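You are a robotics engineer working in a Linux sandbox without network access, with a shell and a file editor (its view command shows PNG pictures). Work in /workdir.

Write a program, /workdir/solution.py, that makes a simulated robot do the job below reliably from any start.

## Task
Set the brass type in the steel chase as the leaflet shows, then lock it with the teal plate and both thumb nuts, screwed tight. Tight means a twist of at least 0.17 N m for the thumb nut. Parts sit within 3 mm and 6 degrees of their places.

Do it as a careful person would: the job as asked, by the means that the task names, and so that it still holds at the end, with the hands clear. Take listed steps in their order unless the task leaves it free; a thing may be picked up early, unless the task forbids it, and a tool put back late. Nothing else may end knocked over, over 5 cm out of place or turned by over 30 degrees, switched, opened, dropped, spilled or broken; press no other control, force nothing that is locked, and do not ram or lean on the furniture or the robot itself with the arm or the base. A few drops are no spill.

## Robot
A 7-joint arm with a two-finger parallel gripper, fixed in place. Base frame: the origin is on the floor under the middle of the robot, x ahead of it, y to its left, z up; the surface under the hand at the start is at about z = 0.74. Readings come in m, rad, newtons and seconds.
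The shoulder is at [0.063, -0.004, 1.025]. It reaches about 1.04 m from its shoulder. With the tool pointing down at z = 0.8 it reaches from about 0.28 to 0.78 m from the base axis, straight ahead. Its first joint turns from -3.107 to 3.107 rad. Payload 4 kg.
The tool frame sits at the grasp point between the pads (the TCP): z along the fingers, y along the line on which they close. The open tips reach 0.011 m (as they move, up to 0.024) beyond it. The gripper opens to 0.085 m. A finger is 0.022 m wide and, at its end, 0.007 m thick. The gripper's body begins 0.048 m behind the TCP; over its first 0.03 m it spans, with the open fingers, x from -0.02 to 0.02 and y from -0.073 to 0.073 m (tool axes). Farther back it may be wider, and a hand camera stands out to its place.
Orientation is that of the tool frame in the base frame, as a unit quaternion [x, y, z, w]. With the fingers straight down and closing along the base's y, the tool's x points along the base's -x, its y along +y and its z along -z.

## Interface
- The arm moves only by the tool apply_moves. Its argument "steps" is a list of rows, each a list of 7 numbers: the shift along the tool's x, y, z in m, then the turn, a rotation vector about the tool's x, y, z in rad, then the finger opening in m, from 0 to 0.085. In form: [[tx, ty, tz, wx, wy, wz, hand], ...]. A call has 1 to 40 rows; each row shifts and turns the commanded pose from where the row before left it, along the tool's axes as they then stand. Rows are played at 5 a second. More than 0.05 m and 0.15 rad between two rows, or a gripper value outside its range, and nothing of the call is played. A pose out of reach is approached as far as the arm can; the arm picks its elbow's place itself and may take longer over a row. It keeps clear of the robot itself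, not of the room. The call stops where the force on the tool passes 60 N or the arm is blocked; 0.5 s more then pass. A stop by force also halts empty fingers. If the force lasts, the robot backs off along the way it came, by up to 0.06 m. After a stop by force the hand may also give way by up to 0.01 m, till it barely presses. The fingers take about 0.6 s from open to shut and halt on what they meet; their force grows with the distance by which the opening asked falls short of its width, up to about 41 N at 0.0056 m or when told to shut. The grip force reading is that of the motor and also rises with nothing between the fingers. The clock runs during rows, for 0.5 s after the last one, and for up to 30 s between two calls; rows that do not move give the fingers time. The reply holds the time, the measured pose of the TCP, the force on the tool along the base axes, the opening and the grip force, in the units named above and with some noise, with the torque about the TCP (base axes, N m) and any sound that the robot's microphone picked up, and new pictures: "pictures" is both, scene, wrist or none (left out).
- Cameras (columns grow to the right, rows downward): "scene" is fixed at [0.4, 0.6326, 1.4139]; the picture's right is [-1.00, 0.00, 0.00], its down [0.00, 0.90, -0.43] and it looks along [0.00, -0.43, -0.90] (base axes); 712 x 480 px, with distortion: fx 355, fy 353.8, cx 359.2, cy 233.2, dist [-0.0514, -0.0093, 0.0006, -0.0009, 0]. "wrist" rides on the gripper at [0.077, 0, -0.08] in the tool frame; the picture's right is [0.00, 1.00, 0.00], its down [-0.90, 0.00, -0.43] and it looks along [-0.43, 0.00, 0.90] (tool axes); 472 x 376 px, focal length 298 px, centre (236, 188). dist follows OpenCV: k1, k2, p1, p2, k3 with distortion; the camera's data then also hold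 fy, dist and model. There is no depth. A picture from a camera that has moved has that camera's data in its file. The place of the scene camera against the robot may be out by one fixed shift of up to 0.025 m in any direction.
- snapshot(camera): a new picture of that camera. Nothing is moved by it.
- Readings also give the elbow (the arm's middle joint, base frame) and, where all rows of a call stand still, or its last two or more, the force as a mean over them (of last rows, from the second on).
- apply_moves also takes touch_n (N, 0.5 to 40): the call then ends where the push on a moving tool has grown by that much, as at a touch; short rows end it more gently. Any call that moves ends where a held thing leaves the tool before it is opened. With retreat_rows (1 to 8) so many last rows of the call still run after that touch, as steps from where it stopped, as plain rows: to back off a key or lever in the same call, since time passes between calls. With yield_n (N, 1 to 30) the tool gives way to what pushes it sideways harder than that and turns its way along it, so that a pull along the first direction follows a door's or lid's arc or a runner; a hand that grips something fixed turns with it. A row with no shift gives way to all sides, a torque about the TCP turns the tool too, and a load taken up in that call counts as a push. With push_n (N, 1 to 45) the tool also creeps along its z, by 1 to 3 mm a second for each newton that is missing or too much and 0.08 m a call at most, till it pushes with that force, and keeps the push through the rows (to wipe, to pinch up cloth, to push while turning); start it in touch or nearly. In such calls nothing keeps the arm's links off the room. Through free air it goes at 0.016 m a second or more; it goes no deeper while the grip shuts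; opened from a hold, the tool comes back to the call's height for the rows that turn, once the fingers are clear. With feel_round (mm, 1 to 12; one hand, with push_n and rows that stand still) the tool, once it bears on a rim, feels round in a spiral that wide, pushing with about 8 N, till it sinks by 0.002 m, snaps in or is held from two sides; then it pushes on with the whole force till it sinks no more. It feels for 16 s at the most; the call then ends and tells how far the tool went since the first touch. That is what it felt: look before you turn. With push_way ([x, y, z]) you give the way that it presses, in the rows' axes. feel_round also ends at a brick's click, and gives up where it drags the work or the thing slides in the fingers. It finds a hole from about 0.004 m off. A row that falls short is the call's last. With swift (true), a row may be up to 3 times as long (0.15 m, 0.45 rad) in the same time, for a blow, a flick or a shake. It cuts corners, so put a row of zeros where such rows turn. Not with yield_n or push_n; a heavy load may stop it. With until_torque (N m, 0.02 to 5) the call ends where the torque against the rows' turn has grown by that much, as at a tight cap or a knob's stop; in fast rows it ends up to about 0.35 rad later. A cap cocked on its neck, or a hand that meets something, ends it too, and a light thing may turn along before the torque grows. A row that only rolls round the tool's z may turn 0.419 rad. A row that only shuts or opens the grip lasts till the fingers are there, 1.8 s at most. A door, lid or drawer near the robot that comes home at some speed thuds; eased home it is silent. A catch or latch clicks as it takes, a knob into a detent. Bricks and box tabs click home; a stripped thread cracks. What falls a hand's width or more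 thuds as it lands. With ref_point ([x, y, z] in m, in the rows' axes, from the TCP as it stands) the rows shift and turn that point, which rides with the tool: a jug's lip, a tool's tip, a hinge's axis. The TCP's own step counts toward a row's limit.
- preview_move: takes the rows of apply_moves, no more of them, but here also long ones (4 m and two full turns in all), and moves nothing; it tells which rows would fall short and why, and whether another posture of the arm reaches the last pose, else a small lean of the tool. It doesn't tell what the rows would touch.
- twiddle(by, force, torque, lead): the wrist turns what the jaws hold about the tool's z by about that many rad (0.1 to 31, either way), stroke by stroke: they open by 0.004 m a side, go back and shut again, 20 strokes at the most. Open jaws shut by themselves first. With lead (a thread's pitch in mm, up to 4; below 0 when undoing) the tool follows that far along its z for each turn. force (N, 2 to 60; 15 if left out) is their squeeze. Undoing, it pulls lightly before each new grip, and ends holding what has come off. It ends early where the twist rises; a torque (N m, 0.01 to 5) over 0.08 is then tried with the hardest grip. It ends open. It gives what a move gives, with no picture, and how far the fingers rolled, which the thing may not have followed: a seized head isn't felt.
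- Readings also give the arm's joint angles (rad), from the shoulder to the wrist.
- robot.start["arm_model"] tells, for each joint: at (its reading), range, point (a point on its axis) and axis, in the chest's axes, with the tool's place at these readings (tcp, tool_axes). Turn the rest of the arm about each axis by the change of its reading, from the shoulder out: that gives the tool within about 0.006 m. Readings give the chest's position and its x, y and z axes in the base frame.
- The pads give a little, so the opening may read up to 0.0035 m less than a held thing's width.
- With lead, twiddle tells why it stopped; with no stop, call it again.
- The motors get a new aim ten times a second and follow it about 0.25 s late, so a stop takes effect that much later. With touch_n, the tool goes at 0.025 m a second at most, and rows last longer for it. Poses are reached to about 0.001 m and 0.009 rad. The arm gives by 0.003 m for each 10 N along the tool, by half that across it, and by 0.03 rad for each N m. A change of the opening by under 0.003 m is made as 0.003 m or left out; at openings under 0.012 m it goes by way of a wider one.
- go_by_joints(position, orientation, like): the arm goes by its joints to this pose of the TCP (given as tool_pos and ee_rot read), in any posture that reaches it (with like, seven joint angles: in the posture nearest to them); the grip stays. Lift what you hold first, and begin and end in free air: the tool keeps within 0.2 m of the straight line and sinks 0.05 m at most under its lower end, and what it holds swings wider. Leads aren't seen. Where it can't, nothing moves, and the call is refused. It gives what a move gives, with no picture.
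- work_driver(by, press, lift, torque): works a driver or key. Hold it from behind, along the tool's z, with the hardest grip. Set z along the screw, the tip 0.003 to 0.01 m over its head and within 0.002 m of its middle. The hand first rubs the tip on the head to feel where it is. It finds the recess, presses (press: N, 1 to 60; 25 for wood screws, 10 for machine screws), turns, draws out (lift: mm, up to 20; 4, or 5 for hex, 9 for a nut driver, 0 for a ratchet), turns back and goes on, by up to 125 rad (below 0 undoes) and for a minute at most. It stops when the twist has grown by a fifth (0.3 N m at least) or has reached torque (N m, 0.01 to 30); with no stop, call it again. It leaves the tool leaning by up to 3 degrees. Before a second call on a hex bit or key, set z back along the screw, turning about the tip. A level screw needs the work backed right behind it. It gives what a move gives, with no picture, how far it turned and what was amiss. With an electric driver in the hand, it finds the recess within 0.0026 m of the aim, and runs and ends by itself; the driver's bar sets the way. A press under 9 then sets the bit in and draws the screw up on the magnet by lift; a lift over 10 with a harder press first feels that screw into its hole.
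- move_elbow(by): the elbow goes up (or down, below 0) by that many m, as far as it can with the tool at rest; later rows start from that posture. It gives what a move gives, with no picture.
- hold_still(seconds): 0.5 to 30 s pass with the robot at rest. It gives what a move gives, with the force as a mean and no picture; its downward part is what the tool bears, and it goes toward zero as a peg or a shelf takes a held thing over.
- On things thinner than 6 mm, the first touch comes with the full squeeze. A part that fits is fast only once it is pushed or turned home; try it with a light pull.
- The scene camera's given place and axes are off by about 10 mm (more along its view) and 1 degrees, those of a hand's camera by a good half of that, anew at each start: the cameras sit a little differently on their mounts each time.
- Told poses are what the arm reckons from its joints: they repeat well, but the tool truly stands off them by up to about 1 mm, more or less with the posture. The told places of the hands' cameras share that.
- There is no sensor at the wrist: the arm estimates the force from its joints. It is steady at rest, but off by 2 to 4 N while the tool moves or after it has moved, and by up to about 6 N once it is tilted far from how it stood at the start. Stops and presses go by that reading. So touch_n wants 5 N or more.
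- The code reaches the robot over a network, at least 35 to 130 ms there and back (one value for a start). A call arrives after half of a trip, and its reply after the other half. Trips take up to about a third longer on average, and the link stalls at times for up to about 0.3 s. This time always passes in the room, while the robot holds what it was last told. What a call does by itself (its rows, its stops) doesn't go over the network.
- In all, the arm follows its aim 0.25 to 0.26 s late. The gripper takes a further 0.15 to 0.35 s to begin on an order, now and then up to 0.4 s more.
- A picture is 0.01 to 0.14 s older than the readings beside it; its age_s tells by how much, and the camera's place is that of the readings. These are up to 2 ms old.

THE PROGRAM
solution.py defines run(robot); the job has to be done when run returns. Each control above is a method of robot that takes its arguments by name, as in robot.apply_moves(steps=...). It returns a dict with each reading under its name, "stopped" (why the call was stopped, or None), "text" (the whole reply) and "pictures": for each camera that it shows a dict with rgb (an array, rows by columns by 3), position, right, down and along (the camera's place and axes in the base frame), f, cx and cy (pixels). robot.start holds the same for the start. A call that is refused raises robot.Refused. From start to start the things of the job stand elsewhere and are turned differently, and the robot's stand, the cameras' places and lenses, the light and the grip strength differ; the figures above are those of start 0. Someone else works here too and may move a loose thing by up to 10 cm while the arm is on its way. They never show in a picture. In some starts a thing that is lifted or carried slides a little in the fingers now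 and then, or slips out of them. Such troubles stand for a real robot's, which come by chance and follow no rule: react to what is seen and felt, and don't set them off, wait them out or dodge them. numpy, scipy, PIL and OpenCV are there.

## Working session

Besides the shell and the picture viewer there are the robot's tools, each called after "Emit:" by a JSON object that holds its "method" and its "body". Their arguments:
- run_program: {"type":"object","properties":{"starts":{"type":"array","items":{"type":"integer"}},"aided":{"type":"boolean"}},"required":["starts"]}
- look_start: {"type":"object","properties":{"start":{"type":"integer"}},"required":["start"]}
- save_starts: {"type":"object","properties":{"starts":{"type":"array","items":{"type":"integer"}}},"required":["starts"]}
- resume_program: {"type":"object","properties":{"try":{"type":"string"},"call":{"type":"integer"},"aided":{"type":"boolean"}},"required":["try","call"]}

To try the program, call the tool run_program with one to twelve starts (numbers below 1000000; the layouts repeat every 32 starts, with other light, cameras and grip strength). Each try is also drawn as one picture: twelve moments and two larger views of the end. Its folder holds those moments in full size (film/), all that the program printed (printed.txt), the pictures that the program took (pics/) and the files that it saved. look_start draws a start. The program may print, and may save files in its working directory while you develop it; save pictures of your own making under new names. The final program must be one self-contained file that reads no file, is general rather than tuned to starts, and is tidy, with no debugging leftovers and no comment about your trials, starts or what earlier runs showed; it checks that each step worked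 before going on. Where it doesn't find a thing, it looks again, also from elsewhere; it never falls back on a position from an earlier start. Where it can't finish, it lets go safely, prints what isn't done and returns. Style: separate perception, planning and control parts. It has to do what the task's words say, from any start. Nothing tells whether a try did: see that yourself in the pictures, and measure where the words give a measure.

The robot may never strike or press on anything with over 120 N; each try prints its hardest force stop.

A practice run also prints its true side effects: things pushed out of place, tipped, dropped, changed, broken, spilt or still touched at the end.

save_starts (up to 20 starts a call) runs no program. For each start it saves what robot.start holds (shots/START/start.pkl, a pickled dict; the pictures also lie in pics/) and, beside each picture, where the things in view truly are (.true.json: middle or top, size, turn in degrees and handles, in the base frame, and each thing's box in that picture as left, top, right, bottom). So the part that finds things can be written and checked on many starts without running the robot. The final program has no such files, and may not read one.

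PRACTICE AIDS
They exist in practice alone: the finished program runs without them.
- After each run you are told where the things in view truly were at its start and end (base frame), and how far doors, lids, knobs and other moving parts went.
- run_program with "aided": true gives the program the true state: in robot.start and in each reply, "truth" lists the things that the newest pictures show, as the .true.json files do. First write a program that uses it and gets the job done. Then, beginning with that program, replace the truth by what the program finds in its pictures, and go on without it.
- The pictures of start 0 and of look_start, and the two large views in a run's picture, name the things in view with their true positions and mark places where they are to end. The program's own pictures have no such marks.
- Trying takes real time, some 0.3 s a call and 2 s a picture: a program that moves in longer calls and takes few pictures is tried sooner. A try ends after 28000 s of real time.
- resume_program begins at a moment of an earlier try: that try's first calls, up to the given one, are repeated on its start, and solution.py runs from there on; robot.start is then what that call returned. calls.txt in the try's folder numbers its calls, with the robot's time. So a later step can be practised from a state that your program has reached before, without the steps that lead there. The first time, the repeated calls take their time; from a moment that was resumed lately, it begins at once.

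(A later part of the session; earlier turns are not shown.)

```bash
cd /workdir; wc -l src/*.py; cat src/e_parts.py
```

```text
   260 src/a_geometry.py
   173 src/b_shapes.py
   261 src/c_camera.py
   206 src/d_bench.py
   657 src/e_parts.py
   170 src/f_paths.py
   393 src/g_grasps.py
    75 src/h_arm.py
   317 src/i_hand.py
   274 src/j_job.py
  2786 total


# =============================================================================
# Perception: finding the parts
# =============================================================================

class Part:
    """A part where it was last seen. A die whose glyph was not legible has only a stand-in kind.

    flat tells that it rests on one of its faces, handled how often the robot has stood it down.
    """

    def __init__(self, kind, T, score=0.0, known=True):
        self.kind, self.T, self.score, self.known = kind, T, score, known
        self.flat = False
        self.handled = 0

    @property
    def p(self):
        return self.T[:3, 3]

    @property
    def box(self):
        return self.T, self.kind.half

    @property
    def corners(self):
        return carry(self.T, CORNERS * self.kind.half)

    @property
    def uprightness(self):
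        """1 where it stands as it will in the chase, 0 on its side, -1 upside down."""
        return round(max(T[2, 2] for T in self.poses()))

    def poses(self):
        """All the poses that look the same."""
        return [self.T @ pose(R) for R in self.kind.turns]

    def is_double_of(self, other):
        """Whether both are too close together to be two things."""
        stacked = abs(self.p[2] - other.p[2]) > 0.014 and not self.kind.name == other.kind.name == "nut"
        return distance_across(self.p, other.p) < 0.011 and not stacked

    def at(self, T):
        twin = copy.copy(self)
        twin.T = T
        return twin

    def turned_over(self):
        return self.at(self.T @ TURN_OVER)

    def fit(self, views, slack, **options):
        """The part moved onto its edges in the pictures, and the share of them that was found."""
        if self.kind.name == "nut" and np.mean([self.T[:3, 2] @ (view.eye - self.p) for view in views]) < 0:
            twin, share = self.turned_over().fit(views, slack, **options)
            return twin.turned_over(), share
        edges = self.kind.edges if self.known else self.kind.outline
        T, share = fit_edges(views, self.T, edges, self.kind.blocks(), slack, **options)
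        return self.at(T), share


class Evidence:
    """The agreement maps of a view, without the pixels that known things account for."""

    def __init__(self, view, bench):
        self.view = bench.prepare(view)
        self.free = view.seen.copy()
        self.stack = None

    def account_for(self, part):
        """Blank a part out. What lies on the plate stays, as its colour tells it from that."""
        rest = np.ones_like(self.free)
        paint(self.view, rest, part.corners, 0.0)
        if part.kind.material == TEAL:
            rest[self.view.agreement[[BRASS, WOOD, FACE]].max(0) > 0.5] = 1
        self.free *= rest
        self.stack = None

    def maps(self):
        """All maps in one tall image with blank borders; its second channel marks usable pixels."""
        if self.stack is None:
            both = np.array([self.layer(image) for image in self.view.agreement])
            self.stack = np.vstack(np.pad(both, ((0, 0), (1, 1), (1, 1), (0, 0))))
        return self.stack

    def layer(self, image):
        return np.dstack([image * self.free, self.free])

    def partness(self):
        return self.layer(self.view.agreement[[BRASS, WOOD, FACE]].max(0))


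def project_many(view, points, Rs, ps):
    """The pixels of a shape's points for many poses at once."""
    R = (view.T[:3, :3].T @ Rs).astype(np.float32)
    t = ((ps - view.eye) @ view.T[:3, :3]).astype(np.float32)
    c = R @ points.T.astype(np.float32) + t[:, :, None]
    scale = np.float32(view.camera.focal) / np.maximum(c[:, 2], 1e-3)
    return c[:, 0] * scale + np.float32(view.camera.centre[0]), c[:, 1] * scale + np.float32(view.camera.centre[1])


def skin_scores(skin, Rs, ps, evidence):
    """For each pose: the area that agrees with the pictures less that which does not, and the area seen."""
    points, normals, areas, kinds = skin
    sums = np.zeros((len(Rs), 2))
    for e in evidence:
        rows, columns = e.free.shape
        to_eye = np.einsum("bji,bj->bi", Rs, e.view.eye - ps)
        facing = to_eye @ normals.T / np.linalg.norm(to_eye, axis=1, keepdims=True)
        front = facing.max(0, initial=0) > 0
        if not front.any():
            continue
        u, v = project_many(e.view, points[front], Rs, ps)
        v = np.clip(v + 1, 0, rows + 1) + (kinds[front] * (rows + 2)).astype(np.float32)
        values = cv2.remap(e.maps(), np.clip(u + 1, 0, columns + 1), v, cv2.INTER_LINEAR)
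        weights = np.clip(facing[:, front], 0, None) * areas[front] / np.linalg.norm(e.view.eye - ps[0])
        sums += (weights[:, None] @ values)[:, 0]
    return sums.T


def climb(score, T, spread, rounds=7, count=160):
    """Search round a pose for the highest score; spread gives the shifts and turns to begin with."""
    random = np.random.default_rng(0)
    mean, root = np.zeros(6), np.diag(spread)
    for _ in range(rounds):
        steps = mean + random.standard_normal((count, 6)) @ root
        steps[0] = mean
        scores = score(turn(steps[:, 3:]) @ T[:3, :3], T[:3, 3] + steps[:, :3])
        best = steps[np.argsort(-scores)[:count // 7]]
        root = np.linalg.cholesky(0.75 * np.cov(best.T) + 0.25 * root.T @ root + 1e-14 * np.eye(6)).T
        mean = best.mean(0)
    T = pose(turn(mean[3:]) @ T[:3, :3], T[:3, 3] + mean[:3])
    return T, float(score(T[None, :3, :3], T[None, :3, 3])[0])


class GlyphMatch:
    """Correlates a die's glyph, as it would look from each view near a given pose, with the pictures."""

    CELL = 0.6 * MM

    def __init__(self, kind, T, evidence):
        self.terms = []
        nx, ny = (kind.half[:2] / self.CELL).astype(int)
        x, y = np.meshgrid(np.arange(-nx, nx + 1) * self.CELL, np.arange(-ny, ny + 1) * self.CELL)
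        points = np.stack([x, y, np.full(x.shape, kind.half[2])], -1)
        for e in evidence:
            to_eye = carry(inverse(T), e.view.eye) - kind.half[2] * UP
            distance = np.linalg.norm(to_eye)
            if to_eye[2] < 0.4 * distance:
                continue
            lag = to_eye[:2] / to_eye[2] * RELIEF
            top, middle, foot = [self.stencil(kind, x.shape, k * lag) for k in (0, 0.5, 1)]
            look = np.maximum(top, 0.25 * np.maximum(middle, foot))
            look = cv2.GaussianBlur(look, (0, 0), 0.6 * distance / e.view.camera.focal / self.CELL)
            used = (abs(points[..., :2] - lag) < kind.half[:2] - 0.7 * MM).all(-1) | (top > 0.5)
            pixels = e.view.project(carry(T, points))
            clear = sample(e.free, pixels, border=cv2.BORDER_CONSTANT) > 0.9
            if (clear & used).sum() > 0.7 * used.sum():
                used &= clear
                look = look[used] - look[used].mean()
                weight = used.sum() * self.CELL ** 2 * to_eye[2] / distance ** 2
                self.terms.append((e.view, points[used], look / np.linalg.norm(look), weight))
        self.weight = sum(term[3] for term in self.terms)

    @classmethod
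    def stencil(cls, kind, shape, offset):
        fine = np.zeros((shape[0] * 4, shape[1] * 4), np.uint8)
        middle = np.array(fine.shape[::-1]) / 2 - 0.5
        loops = [(np.array(loop) * MM + offset) * 4 / cls.CELL + middle for loop in kind.glyph]
        cv2.fillPoly(fine, [(loop * 16).astype(np.int32) for loop in loops], 255, shift=4)
        return cv2.resize(fine, shape[::-1], interpolation=cv2.INTER_AREA).astype(np.float32) / 255

    def __call__(self, Rs, ps):
        total = np.zeros(len(Rs))
        for view, points, look, weight in self.terms:
            values = cv2.remap(view.light, *project_many(view, points, Rs, ps), cv2.INTER_LINEAR)
            values -= values.mean(1, keepdims=True)
            total += weight * (values @ look) / (np.linalg.norm(values, axis=1) + 1e-6)
        return total / max(self.weight, 1e-9)


def polish(kind, T, evidence, spread, rounds=6):
    """The best pose near T by colours and glyph. Returns it, its score and the glyph's correlation."""
    match = GlyphMatch(kind, T, evidence) if kind.glyph else None
    weight = 2.0 * match.weight if match else 0.0

    def score(Rs, ps):
        total = skin_scores(kind.fine_skin, Rs, ps, evidence)[0]
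        return total + weight * (match(Rs, ps) - 0.6) if weight else total

    T, value = climb(score, T, spread, rounds, 100)
    return T, value, float(match(T[None, :3, :3], T[None, :3, 3])[0]) if weight else None


def read_die(stand_in, T, evidence):
    """Tell which die this is and which way its glyph points, where a view shows its face."""
    names = ["border"] if stand_in.name == "border" else [name for name in GLYPHS if name != "border"]
    steps = np.array(list(itertools.product(range(-2, 3), repeat=3))) * (1.2 * MM, 1.2 * MM, 0.1)
    spins = turn(steps[:, 2:] * UP)
    facing = sorted(evidence, key=lambda e: -T[:3, 2] @ (e.view.eye - T[:3, 3]) / np.sum((e.view.eye - T[:3, 3]) ** 2))
    readings = []
    for name in names:
        kind = KINDS[name]
        for quarter in range(0, 4 // len(kind.turns), 2 if name == "border" else 1):
            start = T @ pose(rot_z(quarter * np.pi / 2))
            match = GlyphMatch(kind, start, facing[:2])
            if match.terms:
                Rs, ps = start[:3, :3] @ spins, carry(start, steps * (1, 1, 0))
                scores = match(Rs, ps)
                readings.append((scores.max(), kind, pose(Rs[scores.argmax()], ps[scores.argmax()])))
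    readings.sort(key=lambda reading: -reading[0])
    fits = [(kind, *polish(kind, start, evidence, freely(0.8 * MM, 0.06)))
            for score, kind, start in readings[:4] if score > max(0.5, readings[0][0] - 0.15)]
    fits = [fit for fit in fits if fit[3] is not None and fit[3] > 0.7]
    if not fits:
        return None
    kind, T, score, _ = max(fits, key=lambda fit: fit[2])
    return Part(kind, T, score)


def face_contrast(kind, T, evidence):
    """How strongly light and dark mix where a die in this pose has its face: about 0 on a plain side, 1 at most."""
    cells = np.array(list(itertools.product(np.linspace(-0.75, 0.75, 12), repeat=2)))
    points = carry(T, np.c_[cells * kind.half[:2], np.full(len(cells), kind.body[1][2])])
    contrasts = [0.0]
    for e in evidence:
        to_eye, pixels = e.view.eye - points[0], e.view.project(points)[None]
        usable = sample(e.partness()[..., 0], pixels, border=cv2.BORDER_CONSTANT) > 0.3
        if to_eye @ T[:3, 2] > 0.25 * np.linalg.norm(to_eye) and usable.mean() > 0.4:
            dark, bright = np.percentile(sample(e.view.light, pixels)[usable], (12, 80))
            contrasts.append(1 - dark / (bright + 1))
    return max(contrasts)


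def find_face(part, evidence):
    """A die whose glyph was not read, turned so that its face is on the side that shows one, or else hidden."""
    kind, views = part.kind, [e.view for e in evidence]
    middle = shift(z=-RELIEF / 2)
    body = part.fit(views, freely(2 * MM, 0.2), reaches=(6, 4, 3))[0].T @ middle
    sides = [body @ pose(R) @ inverse(middle) for R in kind.rests]
    contrasts = [face_contrast(kind, T, evidence) for T in sides]
    T = sides[np.argmax(contrasts)] if max(contrasts) > 0.55 else min(sides, key=lambda T: T[2, 2])
    guesses = [("border", 0)] if kind.name == "border" else itertools.product("TKO", (0, np.pi / 2))
    twins = [Part(KINDS[name], T @ pose(rot_z(angle)), part.score, known=False) for name, angle in guesses]
    fits = [twin.fit(views, freely(2 * MM, 0.2), reaches=(6, 4, 3, 2)) for twin in twins]
    best = max(fits, key=lambda fit: fit[1])[0]
    return read_die(best.kind, best.T, evidence) or best


def read_nut(spot, evidence, bench):
    """The nut near a spot if the pictures show its dark bore in a bright ring, else None."""
    kind, views = KINDS["nut"], [e.view for e in evidence]
    rings = np.array([(x, y, 0) for r in (1.8, 4.8, 8) for x, y in arc(0, 0, r * MM, r * MM, 0, 315, 8)])

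    def contrast(Rs, ps):
        lights = [cv2.remap(v.light, *project_many(v, rings, Rs, ps), cv2.INTER_LINEAR) for v in views]
        ratios = [light[:, :8].mean(1) / (np.sort(light[:, 8:])[:, :4].mean(1) + 1) for light in lights]
        return 1 - np.minimum(ratios, 1.5).mean(0)

    span = np.arange(-12, 12.1, 1.2) * MM
    heights = np.arange(0.011, bench.ground(spot[None])[0] - bench.table + 0.028, 3 * MM)
    ps = (*spot[:2], bench.table) + np.array(list(itertools.product(span, span, heights)))
    start = pose(p=ps[contrast(np.tile(np.eye(3), (len(ps), 1, 1)), ps).argmax()])
    top, score = climb(contrast, start, np.array([MM] * 3 + [0] * 3), 4)
    if score < 0.45:
        return None
    leans = [np.zeros(3)] + [0.33 * level(a) for a in np.radians(np.arange(0, 360, 60))]
    guesses = [Part(kind, top @ pose(turn(lean)) @ shift(z=-kind.half[2])) for lean in leans]
    nut, share = max((guess.fit(views, freely(2 * MM, 0.15)) for guess in guesses), key=lambda fit: fit[1])
    return nut if share > 0.35 else None


def streaks(part, views, covers):
    """How strongly the sides of a block show streaks that run along its y."""
    steps, strengths = np.linspace(-0.8, 0.8, 14), []
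    for view, axis, sign in itertools.product(views, (0, 2), (-1, 1)):
        local = np.zeros((14, 14, 3))
        local[..., 1], local[..., 2 - axis], local[..., axis] = steps, steps[:, None], sign
        points, to_eye = carry(part.T, local * part.kind.half), view.eye - part.p
        pixels = view.project(points)
        if (sign * part.T[:3, axis] @ to_eye > 0.4 * np.linalg.norm(to_eye) and view.inside(pixels).all()
                and not hidden(points.reshape(-1, 3), view.eye, covers + view.fingers()).any()):
            light = np.log(sample(cv2.GaussianBlur(view.rgb[..., :2].sum(-1), (0, 0), 1), pixels) + 8)
            near, far = [profile - np.polyval(np.polyfit(steps, profile, 1), steps)
                         for profile in (light[:, :7].mean(1), light[:, 7:].mean(1))]
            strengths.append(np.mean(near * far))
    return np.median(strengths or [0.0])


def by_grain(spacer, views, covers):
    """The pose of a spacer, whose section is square: the more upright one, unless the grain says otherwise."""
    twins = (spacer, spacer.at(spacer.T @ pose(rot_x(np.pi / 2))))
    upright, rolled = sorted(twins, key=lambda twin: -abs(twin.T[2, 2]))
    is_rolled = streaks(rolled, views, covers) > 0.0015 and streaks(upright, views, covers) < 0.0012
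    return rolled.T if is_rolled else upright.T


def same_way_up(nut, before):
    """The pose of a nut, whose two ends look alike: as the nut that lay there before, if one did."""
    is_over = any(old.kind is nut.kind and distance_across(old.p, nut.p) < 0.02 and old.T[:3, 2] @ nut.T[:3, 2] < -0.5
                  for old in before)
< truncated lines 314-366 >
...part: merit(part, evidence), default=None)


def identify(spot, evidence, bench):
    """The die, spacer or nut that best explains the pictures round a spot, or None."""
    kinds = [KINDS[name] for name in ("K", "border", "spacer")]
    best = best_guess(spot, [(kind, rest) for kind in kinds for rest in kind.rests], evidence, bench)
    if best is None:
        return read_nut(spot, evidence, bench)
    if bench.is_on_chase(best.p):
        wedged = best_guess(best.p, [(kind, rest) for kind in kinds for rest in kind.edge_rests], evidence, bench)
        best = max(best, wedged or best, key=lambda part: merit(part, evidence))
    if best.known:
        return best
    nut = read_nut(best.p, evidence, bench)
    if nut is not None and agreement_of(nut, evidence) > agreement_of(best, evidence) - 0.1:
        return nut
    best = find_face(best, evidence)
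    return best if best.known else nut_on_rim(best, evidence, bench) or best


def settle(part, evidence, bench):
    """Sharpen a part's pose, and lay it exactly flat if it rests on one of its faces."""
    views = [e.view for e in evidence]
    part = part.fit(views, freely(2 * MM, 0.1), reaches=(4, 3, 2, 2))[0]
    flat = part.at(squared_to(part.T, UP))
    sway = abs(part.corners - flat.corners)[:, 2].max()
    grounds = np.unique(bench.ground(np.vstack([part.corners, part.p])))
    bottom = flat.corners[:, 2].min()
    ground = grounds[abs(grounds - bottom).argmin()]
    doubt = 1 if part.known else 2
    if sway > (3 if len(grounds) == 1 else 1.2) * MM * doubt or abs(ground - bottom) > 2.5 * MM * doubt:
        return part
    flat.T[2, 3] += ground - bottom
    flat.flat = True
    return flat.fit(views, levelly(2 * MM, 0.1), reaches=(3, 2))[0]


def agreement_of(part, evidence, covers=()):
    """How well the part's outline, where no cover hides it, is filled with its colours: from -1 to 1."""
    skin, sums = part.kind.fine_skin, np.zeros((2, 1))
    for e in evidence:
        clear = ~hidden(carry(part.T, skin[0]), e.view.eye, covers)
        sums += skin_scores([column[clear] for column in skin], part.T[None, :3, :3], part.p[None], [e])
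    return float(sums[0, 0] / (sums[1, 0] + 1e-9))


def nearest_evidence(evidence, point, count=6):
    seeing = [e for e in evidence if e.view.sees(point, 5)]
    return sorted(seeing, key=lambda e: np.linalg.norm(e.view.eye - point))[:count]


def from_above(maps, pixels):
    """The mean of the views' maps, each a value and a weight, on a grid."""
    sums = sum(sample(m, p, border=cv2.BORDER_CONSTANT) for m, p in zip(maps, pixels))
    return sums[..., 0] / (sums[..., 1] + 0.3)


def read_plate(T, evidence, bench):
    """The plate near a pose, turned so that its holes are where the pictures show them, and how well it fits."""
    kind = KINDS["plate"]
    T, score, _ = polish(kind, T, evidence, freely(4 * MM, 0.06), 10)
    holes = [(HOLE_X + dx * MM, s * STUD_Y + dy * MM, kind.half[2])
             for s in (-1, 1) for dx in (-2, 0, 2) for dy in (-2, 0, 2)]

    def tealness(side):
        return sum(sample(e.layer(e.view.agreement[TEAL] - 1)[..., 0], e.view.project(carry(side.T, holes))[None]).sum()
                   for e in evidence)

    part = settle(min((Part(kind, T @ pose(rot_z(a)), score) for a in (0, np.pi)), key=tealness), evidence, bench)
    return part, part.fit([e.view for e in evidence], freely(0.3 * MM, 0.005), reaches=(2,))[1]


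def leaning_plates(T, evidence):
    """The best few poses for a plate that leans on something or lies on top of it, near pose T."""
    skin = KINDS["plate"].coarse_skin
    starts = [T @ pose(rot_x(tip) @ rot_y(lean), height * UP) for height in (0.008, 0.025)
              for tip, lean in ((0, 0), (0.25, 0), (-0.25, 0), (0, 0.5), (0, -0.5), (0, 1.0), (0, -1.0))]
    fits = [climb(lambda Rs, ps: skin_scores(skin, Rs, ps, evidence)[0], start, freely(7 * MM, 0.15), 10)
            for start in starts]
    return [T for T, _ in sorted(fits, key=lambda fit: -fit[1])[:3]]


def find_plate(evidence, bench, around=None, radius=0.0):
    """The plate, or None."""
    grid = bench.grid(2 * MM, bench.table + 0.013, around, radius + 0.07)
    teal = from_above([e.layer(e.view.agreement[TEAL]) for e in evidence], [e.view.project(grid) for e in evidence])
    _, labels, stats, _ = cv2.connectedComponentsWithStats((teal > 0.2).astype(np.uint8))
    for label in 1 + np.nonzero((stats[1:, cv2.CC_STAT_AREA] > 300) & (stats[1:, cv2.CC_STAT_AREA] < 2600))[0]:
        middle, size, degrees = cv2.minAreaRect(grid[labels == label][:, :2] / np.float32(MM))
        spot = np.array([middle[0] * MM, middle[1] * MM, bench.table + 0.008])
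        near = nearest_evidence(evidence, spot)
        if not near or around is not None and distance_across(spot, around) > radius:
            continue
        T = pose(rot_z(np.radians(degrees + 90 * (size[0] > size[1]))), spot)
        fits = [read_plate(T, near, bench)]
        if fits[0][1] < 0.8:
            fits += [read_plate(start, near, bench) for start in leaning_plates(T, near)]
        part, share = max(fits, key=lambda fit: fit[1])
        if share > 0.3 and agreement_of(part, near) > 0.5:
            return part
    return None


def too_big(partness):
    """Where a map from above shows patches that have the parts' colours but are far larger than they."""
    def cores(mask, width):
        return cv2.morphologyEx(mask.astype(np.uint8), cv2.MORPH_OPEN, np.ones((width, width)), borderValue=0)

    _, patches = cv2.connectedComponents((partness > 0.1).astype(np.uint8))
    large = np.isin(patches, patches[cores(partness > 0.1, 25) > 0])
    return cv2.dilate(cores(partness > -0.3, 31) | large, np.ones((9, 9)))


def find_parts(views, bench, loose, fitted, around=None, radius=0.0):
    """The parts that the views show besides the known loose and fitted ones, all over the bench or round a point."""
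    evidence = [Evidence(view, bench) for view in views]
    for e, part in itertools.product(evidence, loose + fitted):
        e.account_for(part)
    parts = []

    def take(part):
        parts.append(part)
        for e in evidence:
            e.account_for(part)

    plate = find_plate(evidence, bench, around, radius)
    if plate is not None:
        take(plate)
    bench = copy.copy(bench)
    bench.boards = bench.boards + [part.box for part in loose + fitted + parts if part.kind.name == "plate"]
    grid = bench.grid(2 * MM, bench.table + 0.014, around, radius + 0.08)
    grid[..., 2] = np.maximum(grid[..., 2], bench.ground(grid) + 0.008)
    pixels = [e.view.project(grid).astype(np.float32) for e in evidence]

    def partness():
        return cv2.GaussianBlur(from_above([e.partness() for e in evidence], pixels), (0, 0), 1.5)

    untried = 1 - too_big(partness())
    if around is not None:
        untried[np.linalg.norm(grid[..., :2] - around[:2], axis=-1) > radius] = 0
    for _ in range(45):
        _, strength, _, (i, j) = cv2.minMaxLoc(partness() * untried)
        if strength < 0.2:
            break
        cv2.circle(untried, (i, j), 4, 0, -1)
        near = nearest_evidence(evidence, grid[j, i])
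        part = identify(grid[j, i].astype(float), near, bench) if len(near) > 1 else None
        if part is None or any(part.is_double_of(other) for other in loose + fitted + parts):
            continue
        if agreement_of(part, near) > (0.2 if part.known and part.kind.material == BRASS else 0.45):
            take(settle(part, near, bench))
    return parts


def covers_near(part, others, bench):
    """The boxes that may hide some of a part."""
    return [other.box for other in others if np.linalg.norm(other.p - part.p) < 0.1] + chase_boxes(bench.chase)[1:]


def along_channel(spacer, views, bench, others, slack):
    """A spacer where it is meant to be, unless the pictures clearly show it some way short of that."""
    evidence, covers = [Evidence(view, bench) for view in views], covers_near(spacer, others, bench)

    def support(guess):
        seen, share = guess.fit(views, slack, covers=covers, reaches=(6, 4, 3, 2))
        return share + agreement_of(seen, evidence, covers) + 0.2 * (guess is spacer)

    return max([spacer] + [spacer.at(spacer.T @ shift(x=short * MM)) for short in (4, 8)], key=support)


def confirm(part, views, bench, others, slack, axes=np.eye(3)):
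    """The part as fresh pictures show it near where it is thought to be, or None if it is not there."""
    evidence = [Evidence(view, bench) for view in views]
    if not part.known:
        return part if agreement_of(part, evidence) > 0.3 else None
    covers = covers_near(part, others, bench)
    seen, share = part.fit(views, slack, covers=covers, reaches=(6, 4, 3, 2), axes=axes)
    match = GlyphMatch(part.kind, seen.T, evidence) if part.kind.glyph else None
    if match and match.terms:
        good = match(seen.T[None, :3, :3], seen.p[None])[0] > 0.65
    else:
        good = share > 0.35 and agreement_of(seen, evidence, covers) > 0.2
    if good and len(views) == 1:
        step = doubt_distance(seen.p - part.p, views[0].eye - part.p, slack, axes)
        seen = seen.at(pose(seen.T[:3, :3], part.p + step))
    return seen if good else None


def doubt_distance(step, ray, slack, axes):
    """The likeliest true shift for one seen in a single picture, which tells little along its ray."""
    along = np.outer(ray, ray) / (ray @ ray)
    sureness = (np.eye(3) - along) / (0.15 * MM) ** 2 + along / (2 * MM) ** 2
    return np.linalg.solve(sureness + axes @ np.diag(slack[:3] ** -2.0) @ axes.T, sureness @ step)


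class World:
    """The bench, the loose parts on it and the state of the places in the chase, by their numbers.

    doubted are places that want a close look, started the nuts that stand on their studs but are not tight.
    """

    def __init__(self, bench):
        self.bench = bench
        self.loose = []
        self.filled, self.doubted, self.started = set(), set(), {}
        self.setbacks = []

    @property
    def chase(self):
        return self.bench.chase

    def open_places(self):
        return [number for number in range(len(PLACES)) if number not in self.filled]

    def in_place(self, number):
        kind, T = PLACES[number]
        return Part(kind, self.chase @ T)

    def fitted(self):
        return [self.in_place(number) for number in sorted(self.filled)] + list(self.started.values())

    def parts(self, without=None):
        return [part for part in self.loose if part is not without] + self.fitted()

    def part_at(self, point, radius):
        near = [part for part in self.loose if distance_across(part.p, point) < radius]
        return min(near, key=lambda part: distance_across(part.p, point), default=None)

    def setbacks_near(self, T):
        """How often something has failed at about this tool pose."""
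        return sum(np.linalg.norm(T[:3, 3] - failed[:3, 3]) < 0.012 and np.trace(T[:3, :3].T @ failed[:3, :3]) > 2.9
                   for failed in self.setbacks)

    def sits_in(self, part, number):
        """Whether a part stands as it should in a place."""
        errors = inverse(self.in_place(number).T) @ np.array(part.poses())
        slack = PLACE_SLACK if number < PLATE else STUD_SLACK
        return any(np.all(abs(error[:3, 3]) < slack) and np.linalg.norm(turn_vector(error[:3, :3])) < PLACE_TURN
                   for error in errors)

    def is_locked(self, number):
        """Whether a filled place is held fast by the parts that were fitted after it."""
        later = NUTS if number == PLATE else [PLATE] if number < PLATE else []
        return number in self.filled and any(other in self.filled or other in self.started for other in later)

    def check_place(self, number, views):
        """Take in what the views show of a place."""
        home = self.in_place(number)
        others = [part for part in self.fitted() if not part.is_double_of(home)]
        slack = levelly(2 * MM, 0.05) if len(views) == 1 else freely(MM, 0.015)
        if number in NUTS:
            guesses = [home.at(shift(z=height * MM) @ home.T) for height in (0, 3, 6)]
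            home = max((guess.fit(views, slack) for guess in guesses), key=lambda fit: fit[1])[0]
        elif home.kind.name == "spacer":
            home = along_channel(home, views, self.bench, others, slack)
        seen = confirm(home, views, self.bench, others, slack)
        good = seen is not None and self.sits_in(seen, number)
        self.started.pop(number, None)
        if number in self.filled and not good:
            self.filled.remove(number)
            self.doubted.add(number)
        if number in NUTS and number not in self.filled and seen is not None:
            self.started[number] = seen
        elif good:
            self.filled.add(number)

    def update(self, views, around=None, radius=0.0):
        """Replace what was known round a point, or all over the bench, by what the views show."""
        def is_near(point):
            return around is None or distance_across(point, around) <= radius

        numbers = [number for number in range(len(PLACES)) if is_near(self.in_place(number).p)]
        if numbers and PLATE not in self.filled | self.doubted:
            self.refit_chase([view for view in views if view.sees(self.bench.middle, -100)], levelly(MM, 0.01))
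        for number in numbers:
            seeing = [view for view in views if view.sees(self.in_place(number).p)]
            if len(seeing) > 1 and not self.is_locked(number):
                self.check_place(number, seeing)
        stay = [part for part in self.loose
                if not is_near(part.p) and not any(part.is_double_of(other) for other in self.fitted())]
        found = find_parts(views, self.bench, stay, self.fitted(), around, radius)
        before, self.loose = self.loose, stay + found
        for part in found:
            part.handled = max((old.handled for old in before if distance_across(old.p, part.p) < 0.012), default=0)
            if part.kind.name == "nut":
                part.T = same_way_up(part, before)
            if part.kind.name == "spacer":
                covers = [other.box for other in self.parts(part)] + chase_boxes(self.chase)
                part.T = by_grain(part, views if part.handled < 3 else [], covers)

    def refit_chase(self, views, slack, held=()):
        """Move the chase onto its edges in fresh pictures. Returns whether they were found."""
        if not views:
            return False
        covers = [(part.T, part.kind.half + 1.5 * MM) for part in [*self.parts(), *held]]
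        middle = shift(*CHASE_MIDDLE)
        points, ways, numbers = CHASE_EDGES
        blocks = [np.array(block) - CHASE_MIDDLE for block in CHASE_BLOCKS]
        T, share = fit_edges(views, self.chase @ middle, (points - CHASE_MIDDLE, ways, numbers), blocks,
                             slack, covers, (6, 4, 3, 2, 2))
        if share > 0.5:
            self.bench.chase = T @ inverse(middle)
        return share > 0.5
```

```bash
cd /workdir; cat src/g_grasps.py
```

```text
# =============================================================================
# Planning: grasps and places to put things down
# =============================================================================

# How high over a part's foot the finger tips hold it on its way into the chase.
TYPE_HOLD, PLATE_HOLD, NUT_HOLD = 0.011, 0.0058, 0.0028
LEANS = np.radians((0, -12, 12, -22, 22, -32, 32, -40, 40, -50, 50, -58, 58, -68, 68))
LEAST_ROOM = 1.3 * MM


class Grasp:
    """A part's pose, the tool's pose in its frame, its width between the pads and the jaws' spare room.

    excess is what the part is wider than that where the pads meet its edges rather than its faces.
    """

    def __init__(self, part, tips, R, width, cost=0.0):
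        self.part, self.width, self.cost = part, width, cost
        self.tool = pose(R, tips - tip_reach(width) * R[:, 2])
        self.spare = 0.012
        self.excess = 0.0

    @property
    def goal(self):
        return self.part.T @ self.tool

    @property
    def opening(self):
        return self.width + self.excess + self.spare

    def turned_over(self):
        """The same grasp, for a part that has proved to lie the other way up."""
        twin = self.on(self.part.turned_over())
        twin.tool = TURN_OVER @ self.tool
        return twin

    def on(self, part):
        """The same grasp on the part where it lies elsewhere."""
        twin = copy.copy(self)
        twin.part = part
        return twin


def surroundings(world, without=None, give=0.0):
    """All that the hand may not touch near the table; the finger tips may press on the mats by give."""
    bench = world.bench
    return Obstacles([part.box for part in world.parts(without)] + chase_boxes(world.chase) + bench.walls()
                     + [(shift(z=-give) @ T, half + (MM, MM, 0)) for T, half in bench.boards] + [bench.top()])


def approach(T):
    """The way that leads out of a grasp at T: as steeply up as the pads allow."""
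    back = UP - (UP @ T[:3, 1]) * T[:3, 1]
    return back / np.linalg.norm(back)


def grasp_room(grasp, T, obstacles):
    """The least room round the hand as it comes to T and shuts."""
    return min(obstacles.clearance(T, hand_shapes(grasp.opening)), obstacles.clearance(T, hand_shapes(grasp.width)),
               obstacles.clearance(pose(p=0.015 * approach(T)) @ T, hand_shapes(grasp.opening)))


def can_take(grasp, obstacles):
    """Whether the hand gets to the grasp, with narrower jaws if need be."""
    if not reachable(grasp.goal) or not reachable(shift(z=0.045) @ grasp.goal):
        return False
    for spare in (0.012, 0.007) if grasp.part.known else (0.015, 0.010):
        grasp.spare = spare
        if grasp_room(grasp, grasp.goal, obstacles) > LEAST_ROOM:
            return True
    return False


def fitting_grasps(part):
    """The grasps from straight above with which a part that stands flat can go into its place."""
    kind, grasps = part.kind, []
    half = kind.half
    if kind.name == "plate":
        holds, spin, width = [(0, y, PLATE_HOLD) for y in (0, -0.01, 0.01)], np.pi / 2, kind.size[0]
    elif kind.name == "nut":
        holds, spin, width = [(0, 0, NUT_HOLD)], 0.0, kind.size[0]
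    else:
        shifts = (0, -0.012, 0.012) if kind.name == "border" else (max(0.0, PAD_HALF + 1.2 * MM - half[0]),)
        holds, spin, width = [(x, 0, TYPE_HOLD) for x in shifts], 0.0, DEPTH
    for T, hold, side in itertools.product(part.poses(), holds, (0, np.pi)):
        if part.flat and part.known and T[2, 2] > 0.99:
            grasps.append(Grasp(part.at(T), hold - half[2] * UP, rot_z(spin + side) @ DOWN, width,
                                100 * np.hypot(*hold[:2]) + 0.3 * (side > 0)))
    return grasps


def plan_fitting(part, place, world, obstacles):
    """The best grasp that takes the part straight to a place in the chase, or None."""
    grasps = [grasp for grasp in fitting_grasps(part)
              if reachable(world.chase @ place @ grasp.tool) and can_take(grasp, obstacles)]
    return min(grasps, default=None, key=lambda grasp: (
        grasp.cost - 100 * grasp.spare - 300 * min(grasp_room(grasp, grasp.goal, obstacles), 3 * MM)
        - 3 * min(joint_room(grasp.goal), 0.3)))


def pad_cover(kind, tips, R):
    """The area of the part's side that a pad covers, and how far its middle is from the part's."""
    low, high = kind.body
    across = np.nonzero(abs(R[:, 1]) < 0.5)[0]
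    cells = (np.indices((12, 12)).reshape(2, -1).T + 0.5) / 12
    if kind.name == "nut":
        low, high = (-0.006, -0.006, low[2]), (0.006, 0.006, high[2])
    low, high = np.array(low), np.array(high)
    window = np.maximum(low, tips - 0.03)[across], np.minimum(high, tips + 0.03)[across]
    points = np.zeros((len(cells), 3))
    points[:, across] = window[0] + cells * (window[1] - window[0])
    local = (points - tips) @ R
    under = (abs(local[:, 0]) < PAD_HALF - MM) & (local[:, 2] < -0.5 * MM) & (local[:, 2] > -0.03)
    if not under.any():
        return 0.0, 0.0
    return under.mean() * np.prod(window[1] - window[0]), np.linalg.norm(points[under].mean(0))


def underside(part):
    """The one of the part's own directions that points down."""
    return -squared_to(part.T, UP)[2, :3].round()


def loose_grasps(part):
    """Grasps across any two faces that stand about upright, with the hand leaning along them."""
    kind, down, grasps = part.kind, underside(part), []
    twins = [part.at(T) for T in part.poses()[:9]] if kind.name == "nut" and down[2] else [part]
    axes = [k for k in ((1,) if kind.name == "nut" else range(3)) if kind.size[k] < 0.06 and down[k] == 0]
    least_area = (40 if min(kind.size) < 0.013 else 90) * MM ** 2
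    asides = [a for a in np.array((0, -4, 4, -8, 8, -15, 15, -28, 28)) * MM if abs(a) < 0.009 + max(kind.size) / 6]
    for axis, sign, lean, aside in itertools.product(axes, (-1, 1), LEANS, asides):
        y = sign * np.eye(3)[axis]
        z = turn(lean * y) @ down
        R = np.c_[np.cross(y, z), y, z]
        drop = R[:, 0] @ down
        deepest = (abs(down) @ kind.half - 2.3 * MM - PAD_HALF * abs(drop) - aside * drop) / np.cos(lean)
        for deep in np.unique(np.minimum(np.array((6, 3, 0.5, -2, -4)) * MM, deepest)):
            tips = deep * z + aside * R[:, 0]
            area, offset = pad_cover(kind, tips, R)
            if area > least_area:
                cost = 80 * MM ** 2 / min(area, 220 * MM ** 2) + 50 * offset + 0.4 * (axis == 2) + 0.3 * (axis != 1)
                grasps += [Grasp(twin, tips, R, kind.size[axis], cost) for twin in twins]
    return grasps


def free_spots(part, world):
    """Level spots within easy reach that have room for the part and the hand, the best first."""
    bench = world.bench
    radius = np.linalg.norm(np.sort(part.kind.half)[1:])
    spots = bench.grid(0.012, 0.0).reshape(-1, 3).astype(float)
    spots[:, 2] = bench.ground(spots)
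    away = spots - bench.middle
    reach = np.hypot(*(spots - SHOULDER)[:, :2].T)
    good = (away[:, 0] > 0.05 + radius - bench.FRONT) & (away[:, 0] < 0.13) & (abs(away[:, 1]) < 0.42)
    good &= (reach > 0.38) & (reach < 0.66)
    for angle in np.radians(np.arange(0, 360, 30)):
        good &= bench.ground(spots + (radius + 0.008) * level(angle)) == spots[:, 2]
    spots, reach = spots[good], reach[good]
    things = Obstacles([other.box for other in world.parts(part)] + chase_boxes(world.chase))
    room = things.distances(spots + 0.01 * UP).min(1) - radius
    costs = -4 * np.minimum(room, 0.06) + 0.3 * np.linalg.norm(spots - part.p, axis=1) + 0.6 * abs(reach - 0.53)
    chosen = []
    for k in np.argsort(costs):
        if room[k] > 0.012 and len(chosen) < 10 and all(distance_across(spots[k], s) > 0.035 for s in chosen):
            chosen.append(spots[k])
    return chosen


def standing_on(part, down):
    """The part at the origin's level, with one of its own directions pointing down."""
    R = Rotation.align_vectors([-UP], [down])[0].as_matrix()
    twin = part.at(pose(R, abs(down) @ part.kind.half * UP))
    twin.flat, twin.handled = True, part.handled + 1
    return twin


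def carrying_options(part, downs):
    """Costs, grasps and the ways in which these could stand the part down again, the handiest first."""
    options = []
    rests = [standing_on(part, down) for down in downs]
    for grasp, rest in itertools.product(loose_grasps(part), rests):
        T = rest.T @ grasp.tool
        floor = lowest(T, hand_shapes(grasp.width)) if abs(T[2, 1]) < 0.1 else 0.0
        if floor > 1.5 * MM:
            leans = np.arccos(np.minimum([-T[2, 2], -grasp.goal[2, 2]], 1))
            options.append((grasp.cost + leans @ leans - 200 * min(floor, 3 * MM), grasp, rest))
    return sorted(options, key=lambda option: option[0])


def better_sides(part):
    """The sides, a quarter turn away, on which the part would stand more upright."""
    return [down for down in np.vstack([np.eye(3), -np.eye(3)])
            if down @ underside(part) == 0 and standing_on(part, down).uprightness > part.uprightness]


def plan_landing(grasp, rest, spots, obstacles, is_wanted):
    """The part as it lies when this grasp has stood it on one of the spots, or None."""
    def ease(end):
        T = end.T @ grasp.tool
        return min(joint_room(T), 0.5) - 0.1 * abs(joint_angles(T)[6])

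    for spot in spots:
        ends = [rest.at(pose(rot_z(yaw), spot) @ rest.T) for yaw in np.radians(np.arange(0, 360, 20))]
        ends = [end for end in ends if joint_room(end.T @ grasp.tool) > 0.15]
        for end in sorted(ends, key=ease, reverse=True)[:9]:
            if grasp_room(grasp, end.T @ grasp.tool, obstacles) > LEAST_ROOM and is_wanted(end):
                return end
    return None


def edge_options(part):
    """As carrying_options, for a part that stands on a corner: level pads take it by its edges."""
    options = []
    for normal in part.T[:3, :3].T:
        if 0.15 < abs(normal[2]) < 0.7:
            across = level(np.arctan2(normal[1], normal[0]))
            twin = part.at(squared_to(part.T, across))
            twin.known = False
            for cost, grasp, rest in carrying_options(twin, [underside(twin)]):
                if abs(grasp.goal[:3, 1] @ across) > 0.99:
                    grasp.excess = max(abs(across @ part.T[:3, :3]) @ part.kind.size - grasp.width, 0.0)
                    options.append((cost + 100 * grasp.excess, grasp, rest))
    return options


def ways_to_carry(part, world):
    """Lists of carrying options with the obstacles that they have to heed, from the best kind to the last resort."""
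    obstacles = surroundings(world, part)
    if part.known or part.handled:
        yield carrying_options(part, better_sides(part)), obstacles
    as_it_lies = carrying_options(part, [underside(part)])
    yield as_it_lies, obstacles
    yield as_it_lies, surroundings(world, part, 2.8 * MM)
    if part.kind.name != "plate":
        yield edge_options(part), obstacles


def plan_move(part, world, is_wanted):
    """A grasp and a free spot for a part, stood more upright where that can be done.

    is_wanted judges the part as it would then lie. Returns the grasp and that part, or None.
    """
    obstacles, spots = surroundings(world, part), free_spots(part, world)
    for options, limits in ways_to_carry(part, world):
        options = [(cost + world.setbacks_near(grasp.goal) - 3 * min(joint_room(grasp.goal), 0.25), grasp, rest)
                   for cost, grasp, rest in options if reachable(grasp.goal)]
        options.sort(key=lambda option: option[0])
        takeable = ((grasp, rest) for _, grasp, rest in options if can_take(grasp, limits))
        for grasp, rest in itertools.islice(takeable, 8):
            end = plan_landing(grasp, rest, spots, obstacles, is_wanted)
            if end is not None:
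                return grasp, end
    return None


def plan_rearranging(part, place, world):
    """A move that brings a part nearer to the state in which it can go into its place, or None."""
    obstacles, turning = surroundings(world, part), {}

    def is_wanted(end):
        if end.uprightness == 1:
            return not end.known or plan_fitting(end, place, world, obstacles) is not None
        side = tuple(underside(end))
        if side not in turning:
            turning[side] = [grasp for _, grasp, _ in carrying_options(end, better_sides(end))[:40]]
        grasps = (grasp.on(end) for grasp in turning[side] if joint_room(end.T @ grasp.tool) > 0.2)
        return any(can_take(grasp, obstacles) for grasp in itertools.islice(grasps, 6))

    return plan_move(part, world, is_wanted)


def plan_stroke(part, way, aside, distance, obstacles):
    """The tool poses at the start and end of a level push on a part, and the jaws' opening; or None."""
    opening = 0.03 if max(part.kind.size) > 0.05 and not aside else 0.004
    shapes, thing = hand_shapes(opening), Obstacles([part.box])
    heights = np.arange(part.corners[:, 2].min() + 2.5 * MM, part.corners[:, 2].max() - 3 * MM, 2 * MM)
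    for height, lean, side in itertools.product(heights, LEANS[:9], (0, np.pi)):
        T = pose(rot_z(np.arctan2(way[1], way[0]) + side) @ rot_y(lean) @ DOWN, part.p + aside * np.cross(UP, way))
        T[:2, 3] -= tip_reach(opening) * T[:2, 2]
        T[2, 3] += height - lowest(T, shapes)
        if not reachable(T):
            continue
        starts = (pose(p=-back * way) @ T for back in np.arange(0.01, 0.12, 3 * MM))
        start = next((S for S in starts
                      if all(thing.clearance(shift(z=rise) @ S, shapes) > 4 * MM for rise in (0, 0.012, 0.024))), None)
        if start is None:
            continue
        path = [shift(z=rise) @ start for rise in (0.045, 0.02)]
        path += [pose(p=along * way) @ start for along in np.linspace(0, distance + 5 * MM, 12)]
        if all(reachable(T) and obstacles.clearance(T, shapes) > LEAST_ROOM for T in path):
            return start, path[-1], opening
    return None


def pushed(part, way, aside, distance):
    """The motion that a level push gives a part; a push aside from its middle turns it."""
    if not aside:
        return pose(p=distance * way)
    beyond = (0.3 * max(part.kind.size)) ** 2 / aside
    pivot, R = part.p - beyond * np.cross(UP, way), rot_z(-np.arctan(distance / (aside + beyond)))
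    return pose(R, pivot - R @ pivot)


def plan_shoving(part, world):
    """For a part that cannot be gripped: a push after which it can be, as plan_stroke gives it; or None."""
    obstacles, body = surroundings(world, part), pack([(np.eye(4), part.kind.half)])
    allowed = np.minimum(obstacles.clearances(part.T, body), 0) - 1.5 * MM
    rest = part.at(squared_to(part.T, UP))
    if part.kind.name == "plate":
        rest.T[:3, :3] = rot_z(heading(part.T @ pose(rot_z(np.pi / 2))) - np.pi / 2)
    grasps = sorted(loose_grasps(rest), key=lambda grasp: grasp.cost)
    grasps = list({grasp.tool[:3, :3].round(2).tobytes(): grasp for grasp in reversed(grasps)}.values())
    sides = [side for T in (rest.T, world.chase) for side in T[:3, :3].T if abs(side[2]) < 0.5]
    ways = [sign * side for side in sides for sign in (1, -1)]
    tries = sum(distance_across(part.p, failed[:3, 3]) < 0.09 for failed in world.setbacks)
    distances = np.roll((0.015, 0.03, 0.05, 0.08, 0.12), -(tries // 2))
    for distance, share, way in itertools.product(distances, (0, 0.6, -0.6), ways):
        aside = share * abs(np.cross(UP, way) @ rest.T[:3, :3]) @ part.kind.half
        path = [pushed(part, way, aside, along) @ part.T for along in np.arange(4 * MM, distance, 4 * MM)]
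        end = rest.at(pushed(part, way, aside, distance) @ rest.T)
        end.T[2, 3] += world.bench.ground(end.corners).max() - end.corners[:, 2].min()
        if (0 < abs(aside) < 0.012 or end.corners[:, 0].min() < world.bench.low[0] + 0.03
                or obstacles.clearance(end.T, body) < -MM
                or any((obstacles.clearances(T, body) < allowed).any() for T in path)
                or not any(can_take(grasp.on(end), obstacles) for grasp in grasps
                           if joint_room(end.T @ grasp.tool) > 0.2)):
            continue
        stroke = plan_stroke(part, way, aside, distance, obstacles)
        if stroke is not None and world.setbacks_near(stroke[0]) < 2:
            return stroke
    return None


def plan_clearing(part, world):
    """A move for one of the part's neighbours that makes room round it, or None."""
    body = Obstacles([part.box])
    neighbours = [other for other in world.loose
                  if other is not part and body.clearances(np.eye(4), pack([other.box]), 0.04)[0] < 0.03]
    for other in sorted(neighbours, key=lambda other: distance_across(other.p, part.p)):
        move = plan_move(other, world, lambda end: distance_across(end.p, part.p) > 0.08)
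        if move is not None:
            return other, move
    return None


def plan_standing_down(held, grasp, tool, world):
    """Where to put a part that is in the hand but cannot go on: on a free spot, or else where it was."""
    rest = standing_on(held, underside(held.at(tool @ held.T)))
    spots = [spot for spot in free_spots(held.at(tool @ held.T), world)
             if all(distance_across(spot, failed[:3, 3]) > 0.03 for failed in world.setbacks)]
    return plan_landing(grasp, rest, spots, surroundings(world), lambda _: True) or grasp.part


def holds_well(held, tipped, grasp):
    """Whether a part sits in the fingers nearly enough as it was meant to; tipped is its pose if it has turned."""
    meant = inverse(grasp.tool)
    along, _, down = held.p - meant[:3, 3]
    tilt = np.arccos(min(tipped[:3, 2] @ meant[:3, 2], 1))
    return abs(along) < 3 * MM and -2.5 * MM < down < 3 * MM and tilt < np.radians(8)


def in_the_way(number, world):
    """The loose part that lies in or near a place, or None."""
    home = world.in_place(number)
    room = Obstacles([(home.T @ shift(x=0.006), home.kind.half + (0.005, 0.007, 0.03))])
    return next((part for part in world.loose if room.clearance(np.eye(4), pack([part.box])) < 0), None)


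def choose_part(kind, world, misses):
    """The loose part that is, or is likeliest to be, of a kind; None if there is none.

    misses are the points at which a close look for that kind has found another.
    """
    wanted = [PLACES[number][0] for number in world.open_places()]
    seen = [part.kind for part in world.loose if part.known]

    def cost(part):
        if part.known and part.kind is kind:
            doubt = 0.0
        elif not part.known and kind.glyph:
            doubt = 2.0 + 2.0 * ((part.kind.name == "border") != (kind.name == "border"))
        elif seen.count(part.kind) > wanted.count(part.kind) or not part.known:
            doubt = 4.0 + 1.5 * sum(distance_across(part.p, point) < 0.02 for point in misses)
        else:
            return np.inf
        failures = sum(distance_across(part.p, failed[:3, 3]) < 0.03 for failed in world.setbacks)
        effort = 0.5 * (part.uprightness < 1) + 0.3 * (not part.flat) + distance_across(part.p, world.bench.middle)
        return doubt + failures + effort

    part = min(world.loose, key=cost, default=None)
    return part if part is not None and cost(part) < 7 else None
```

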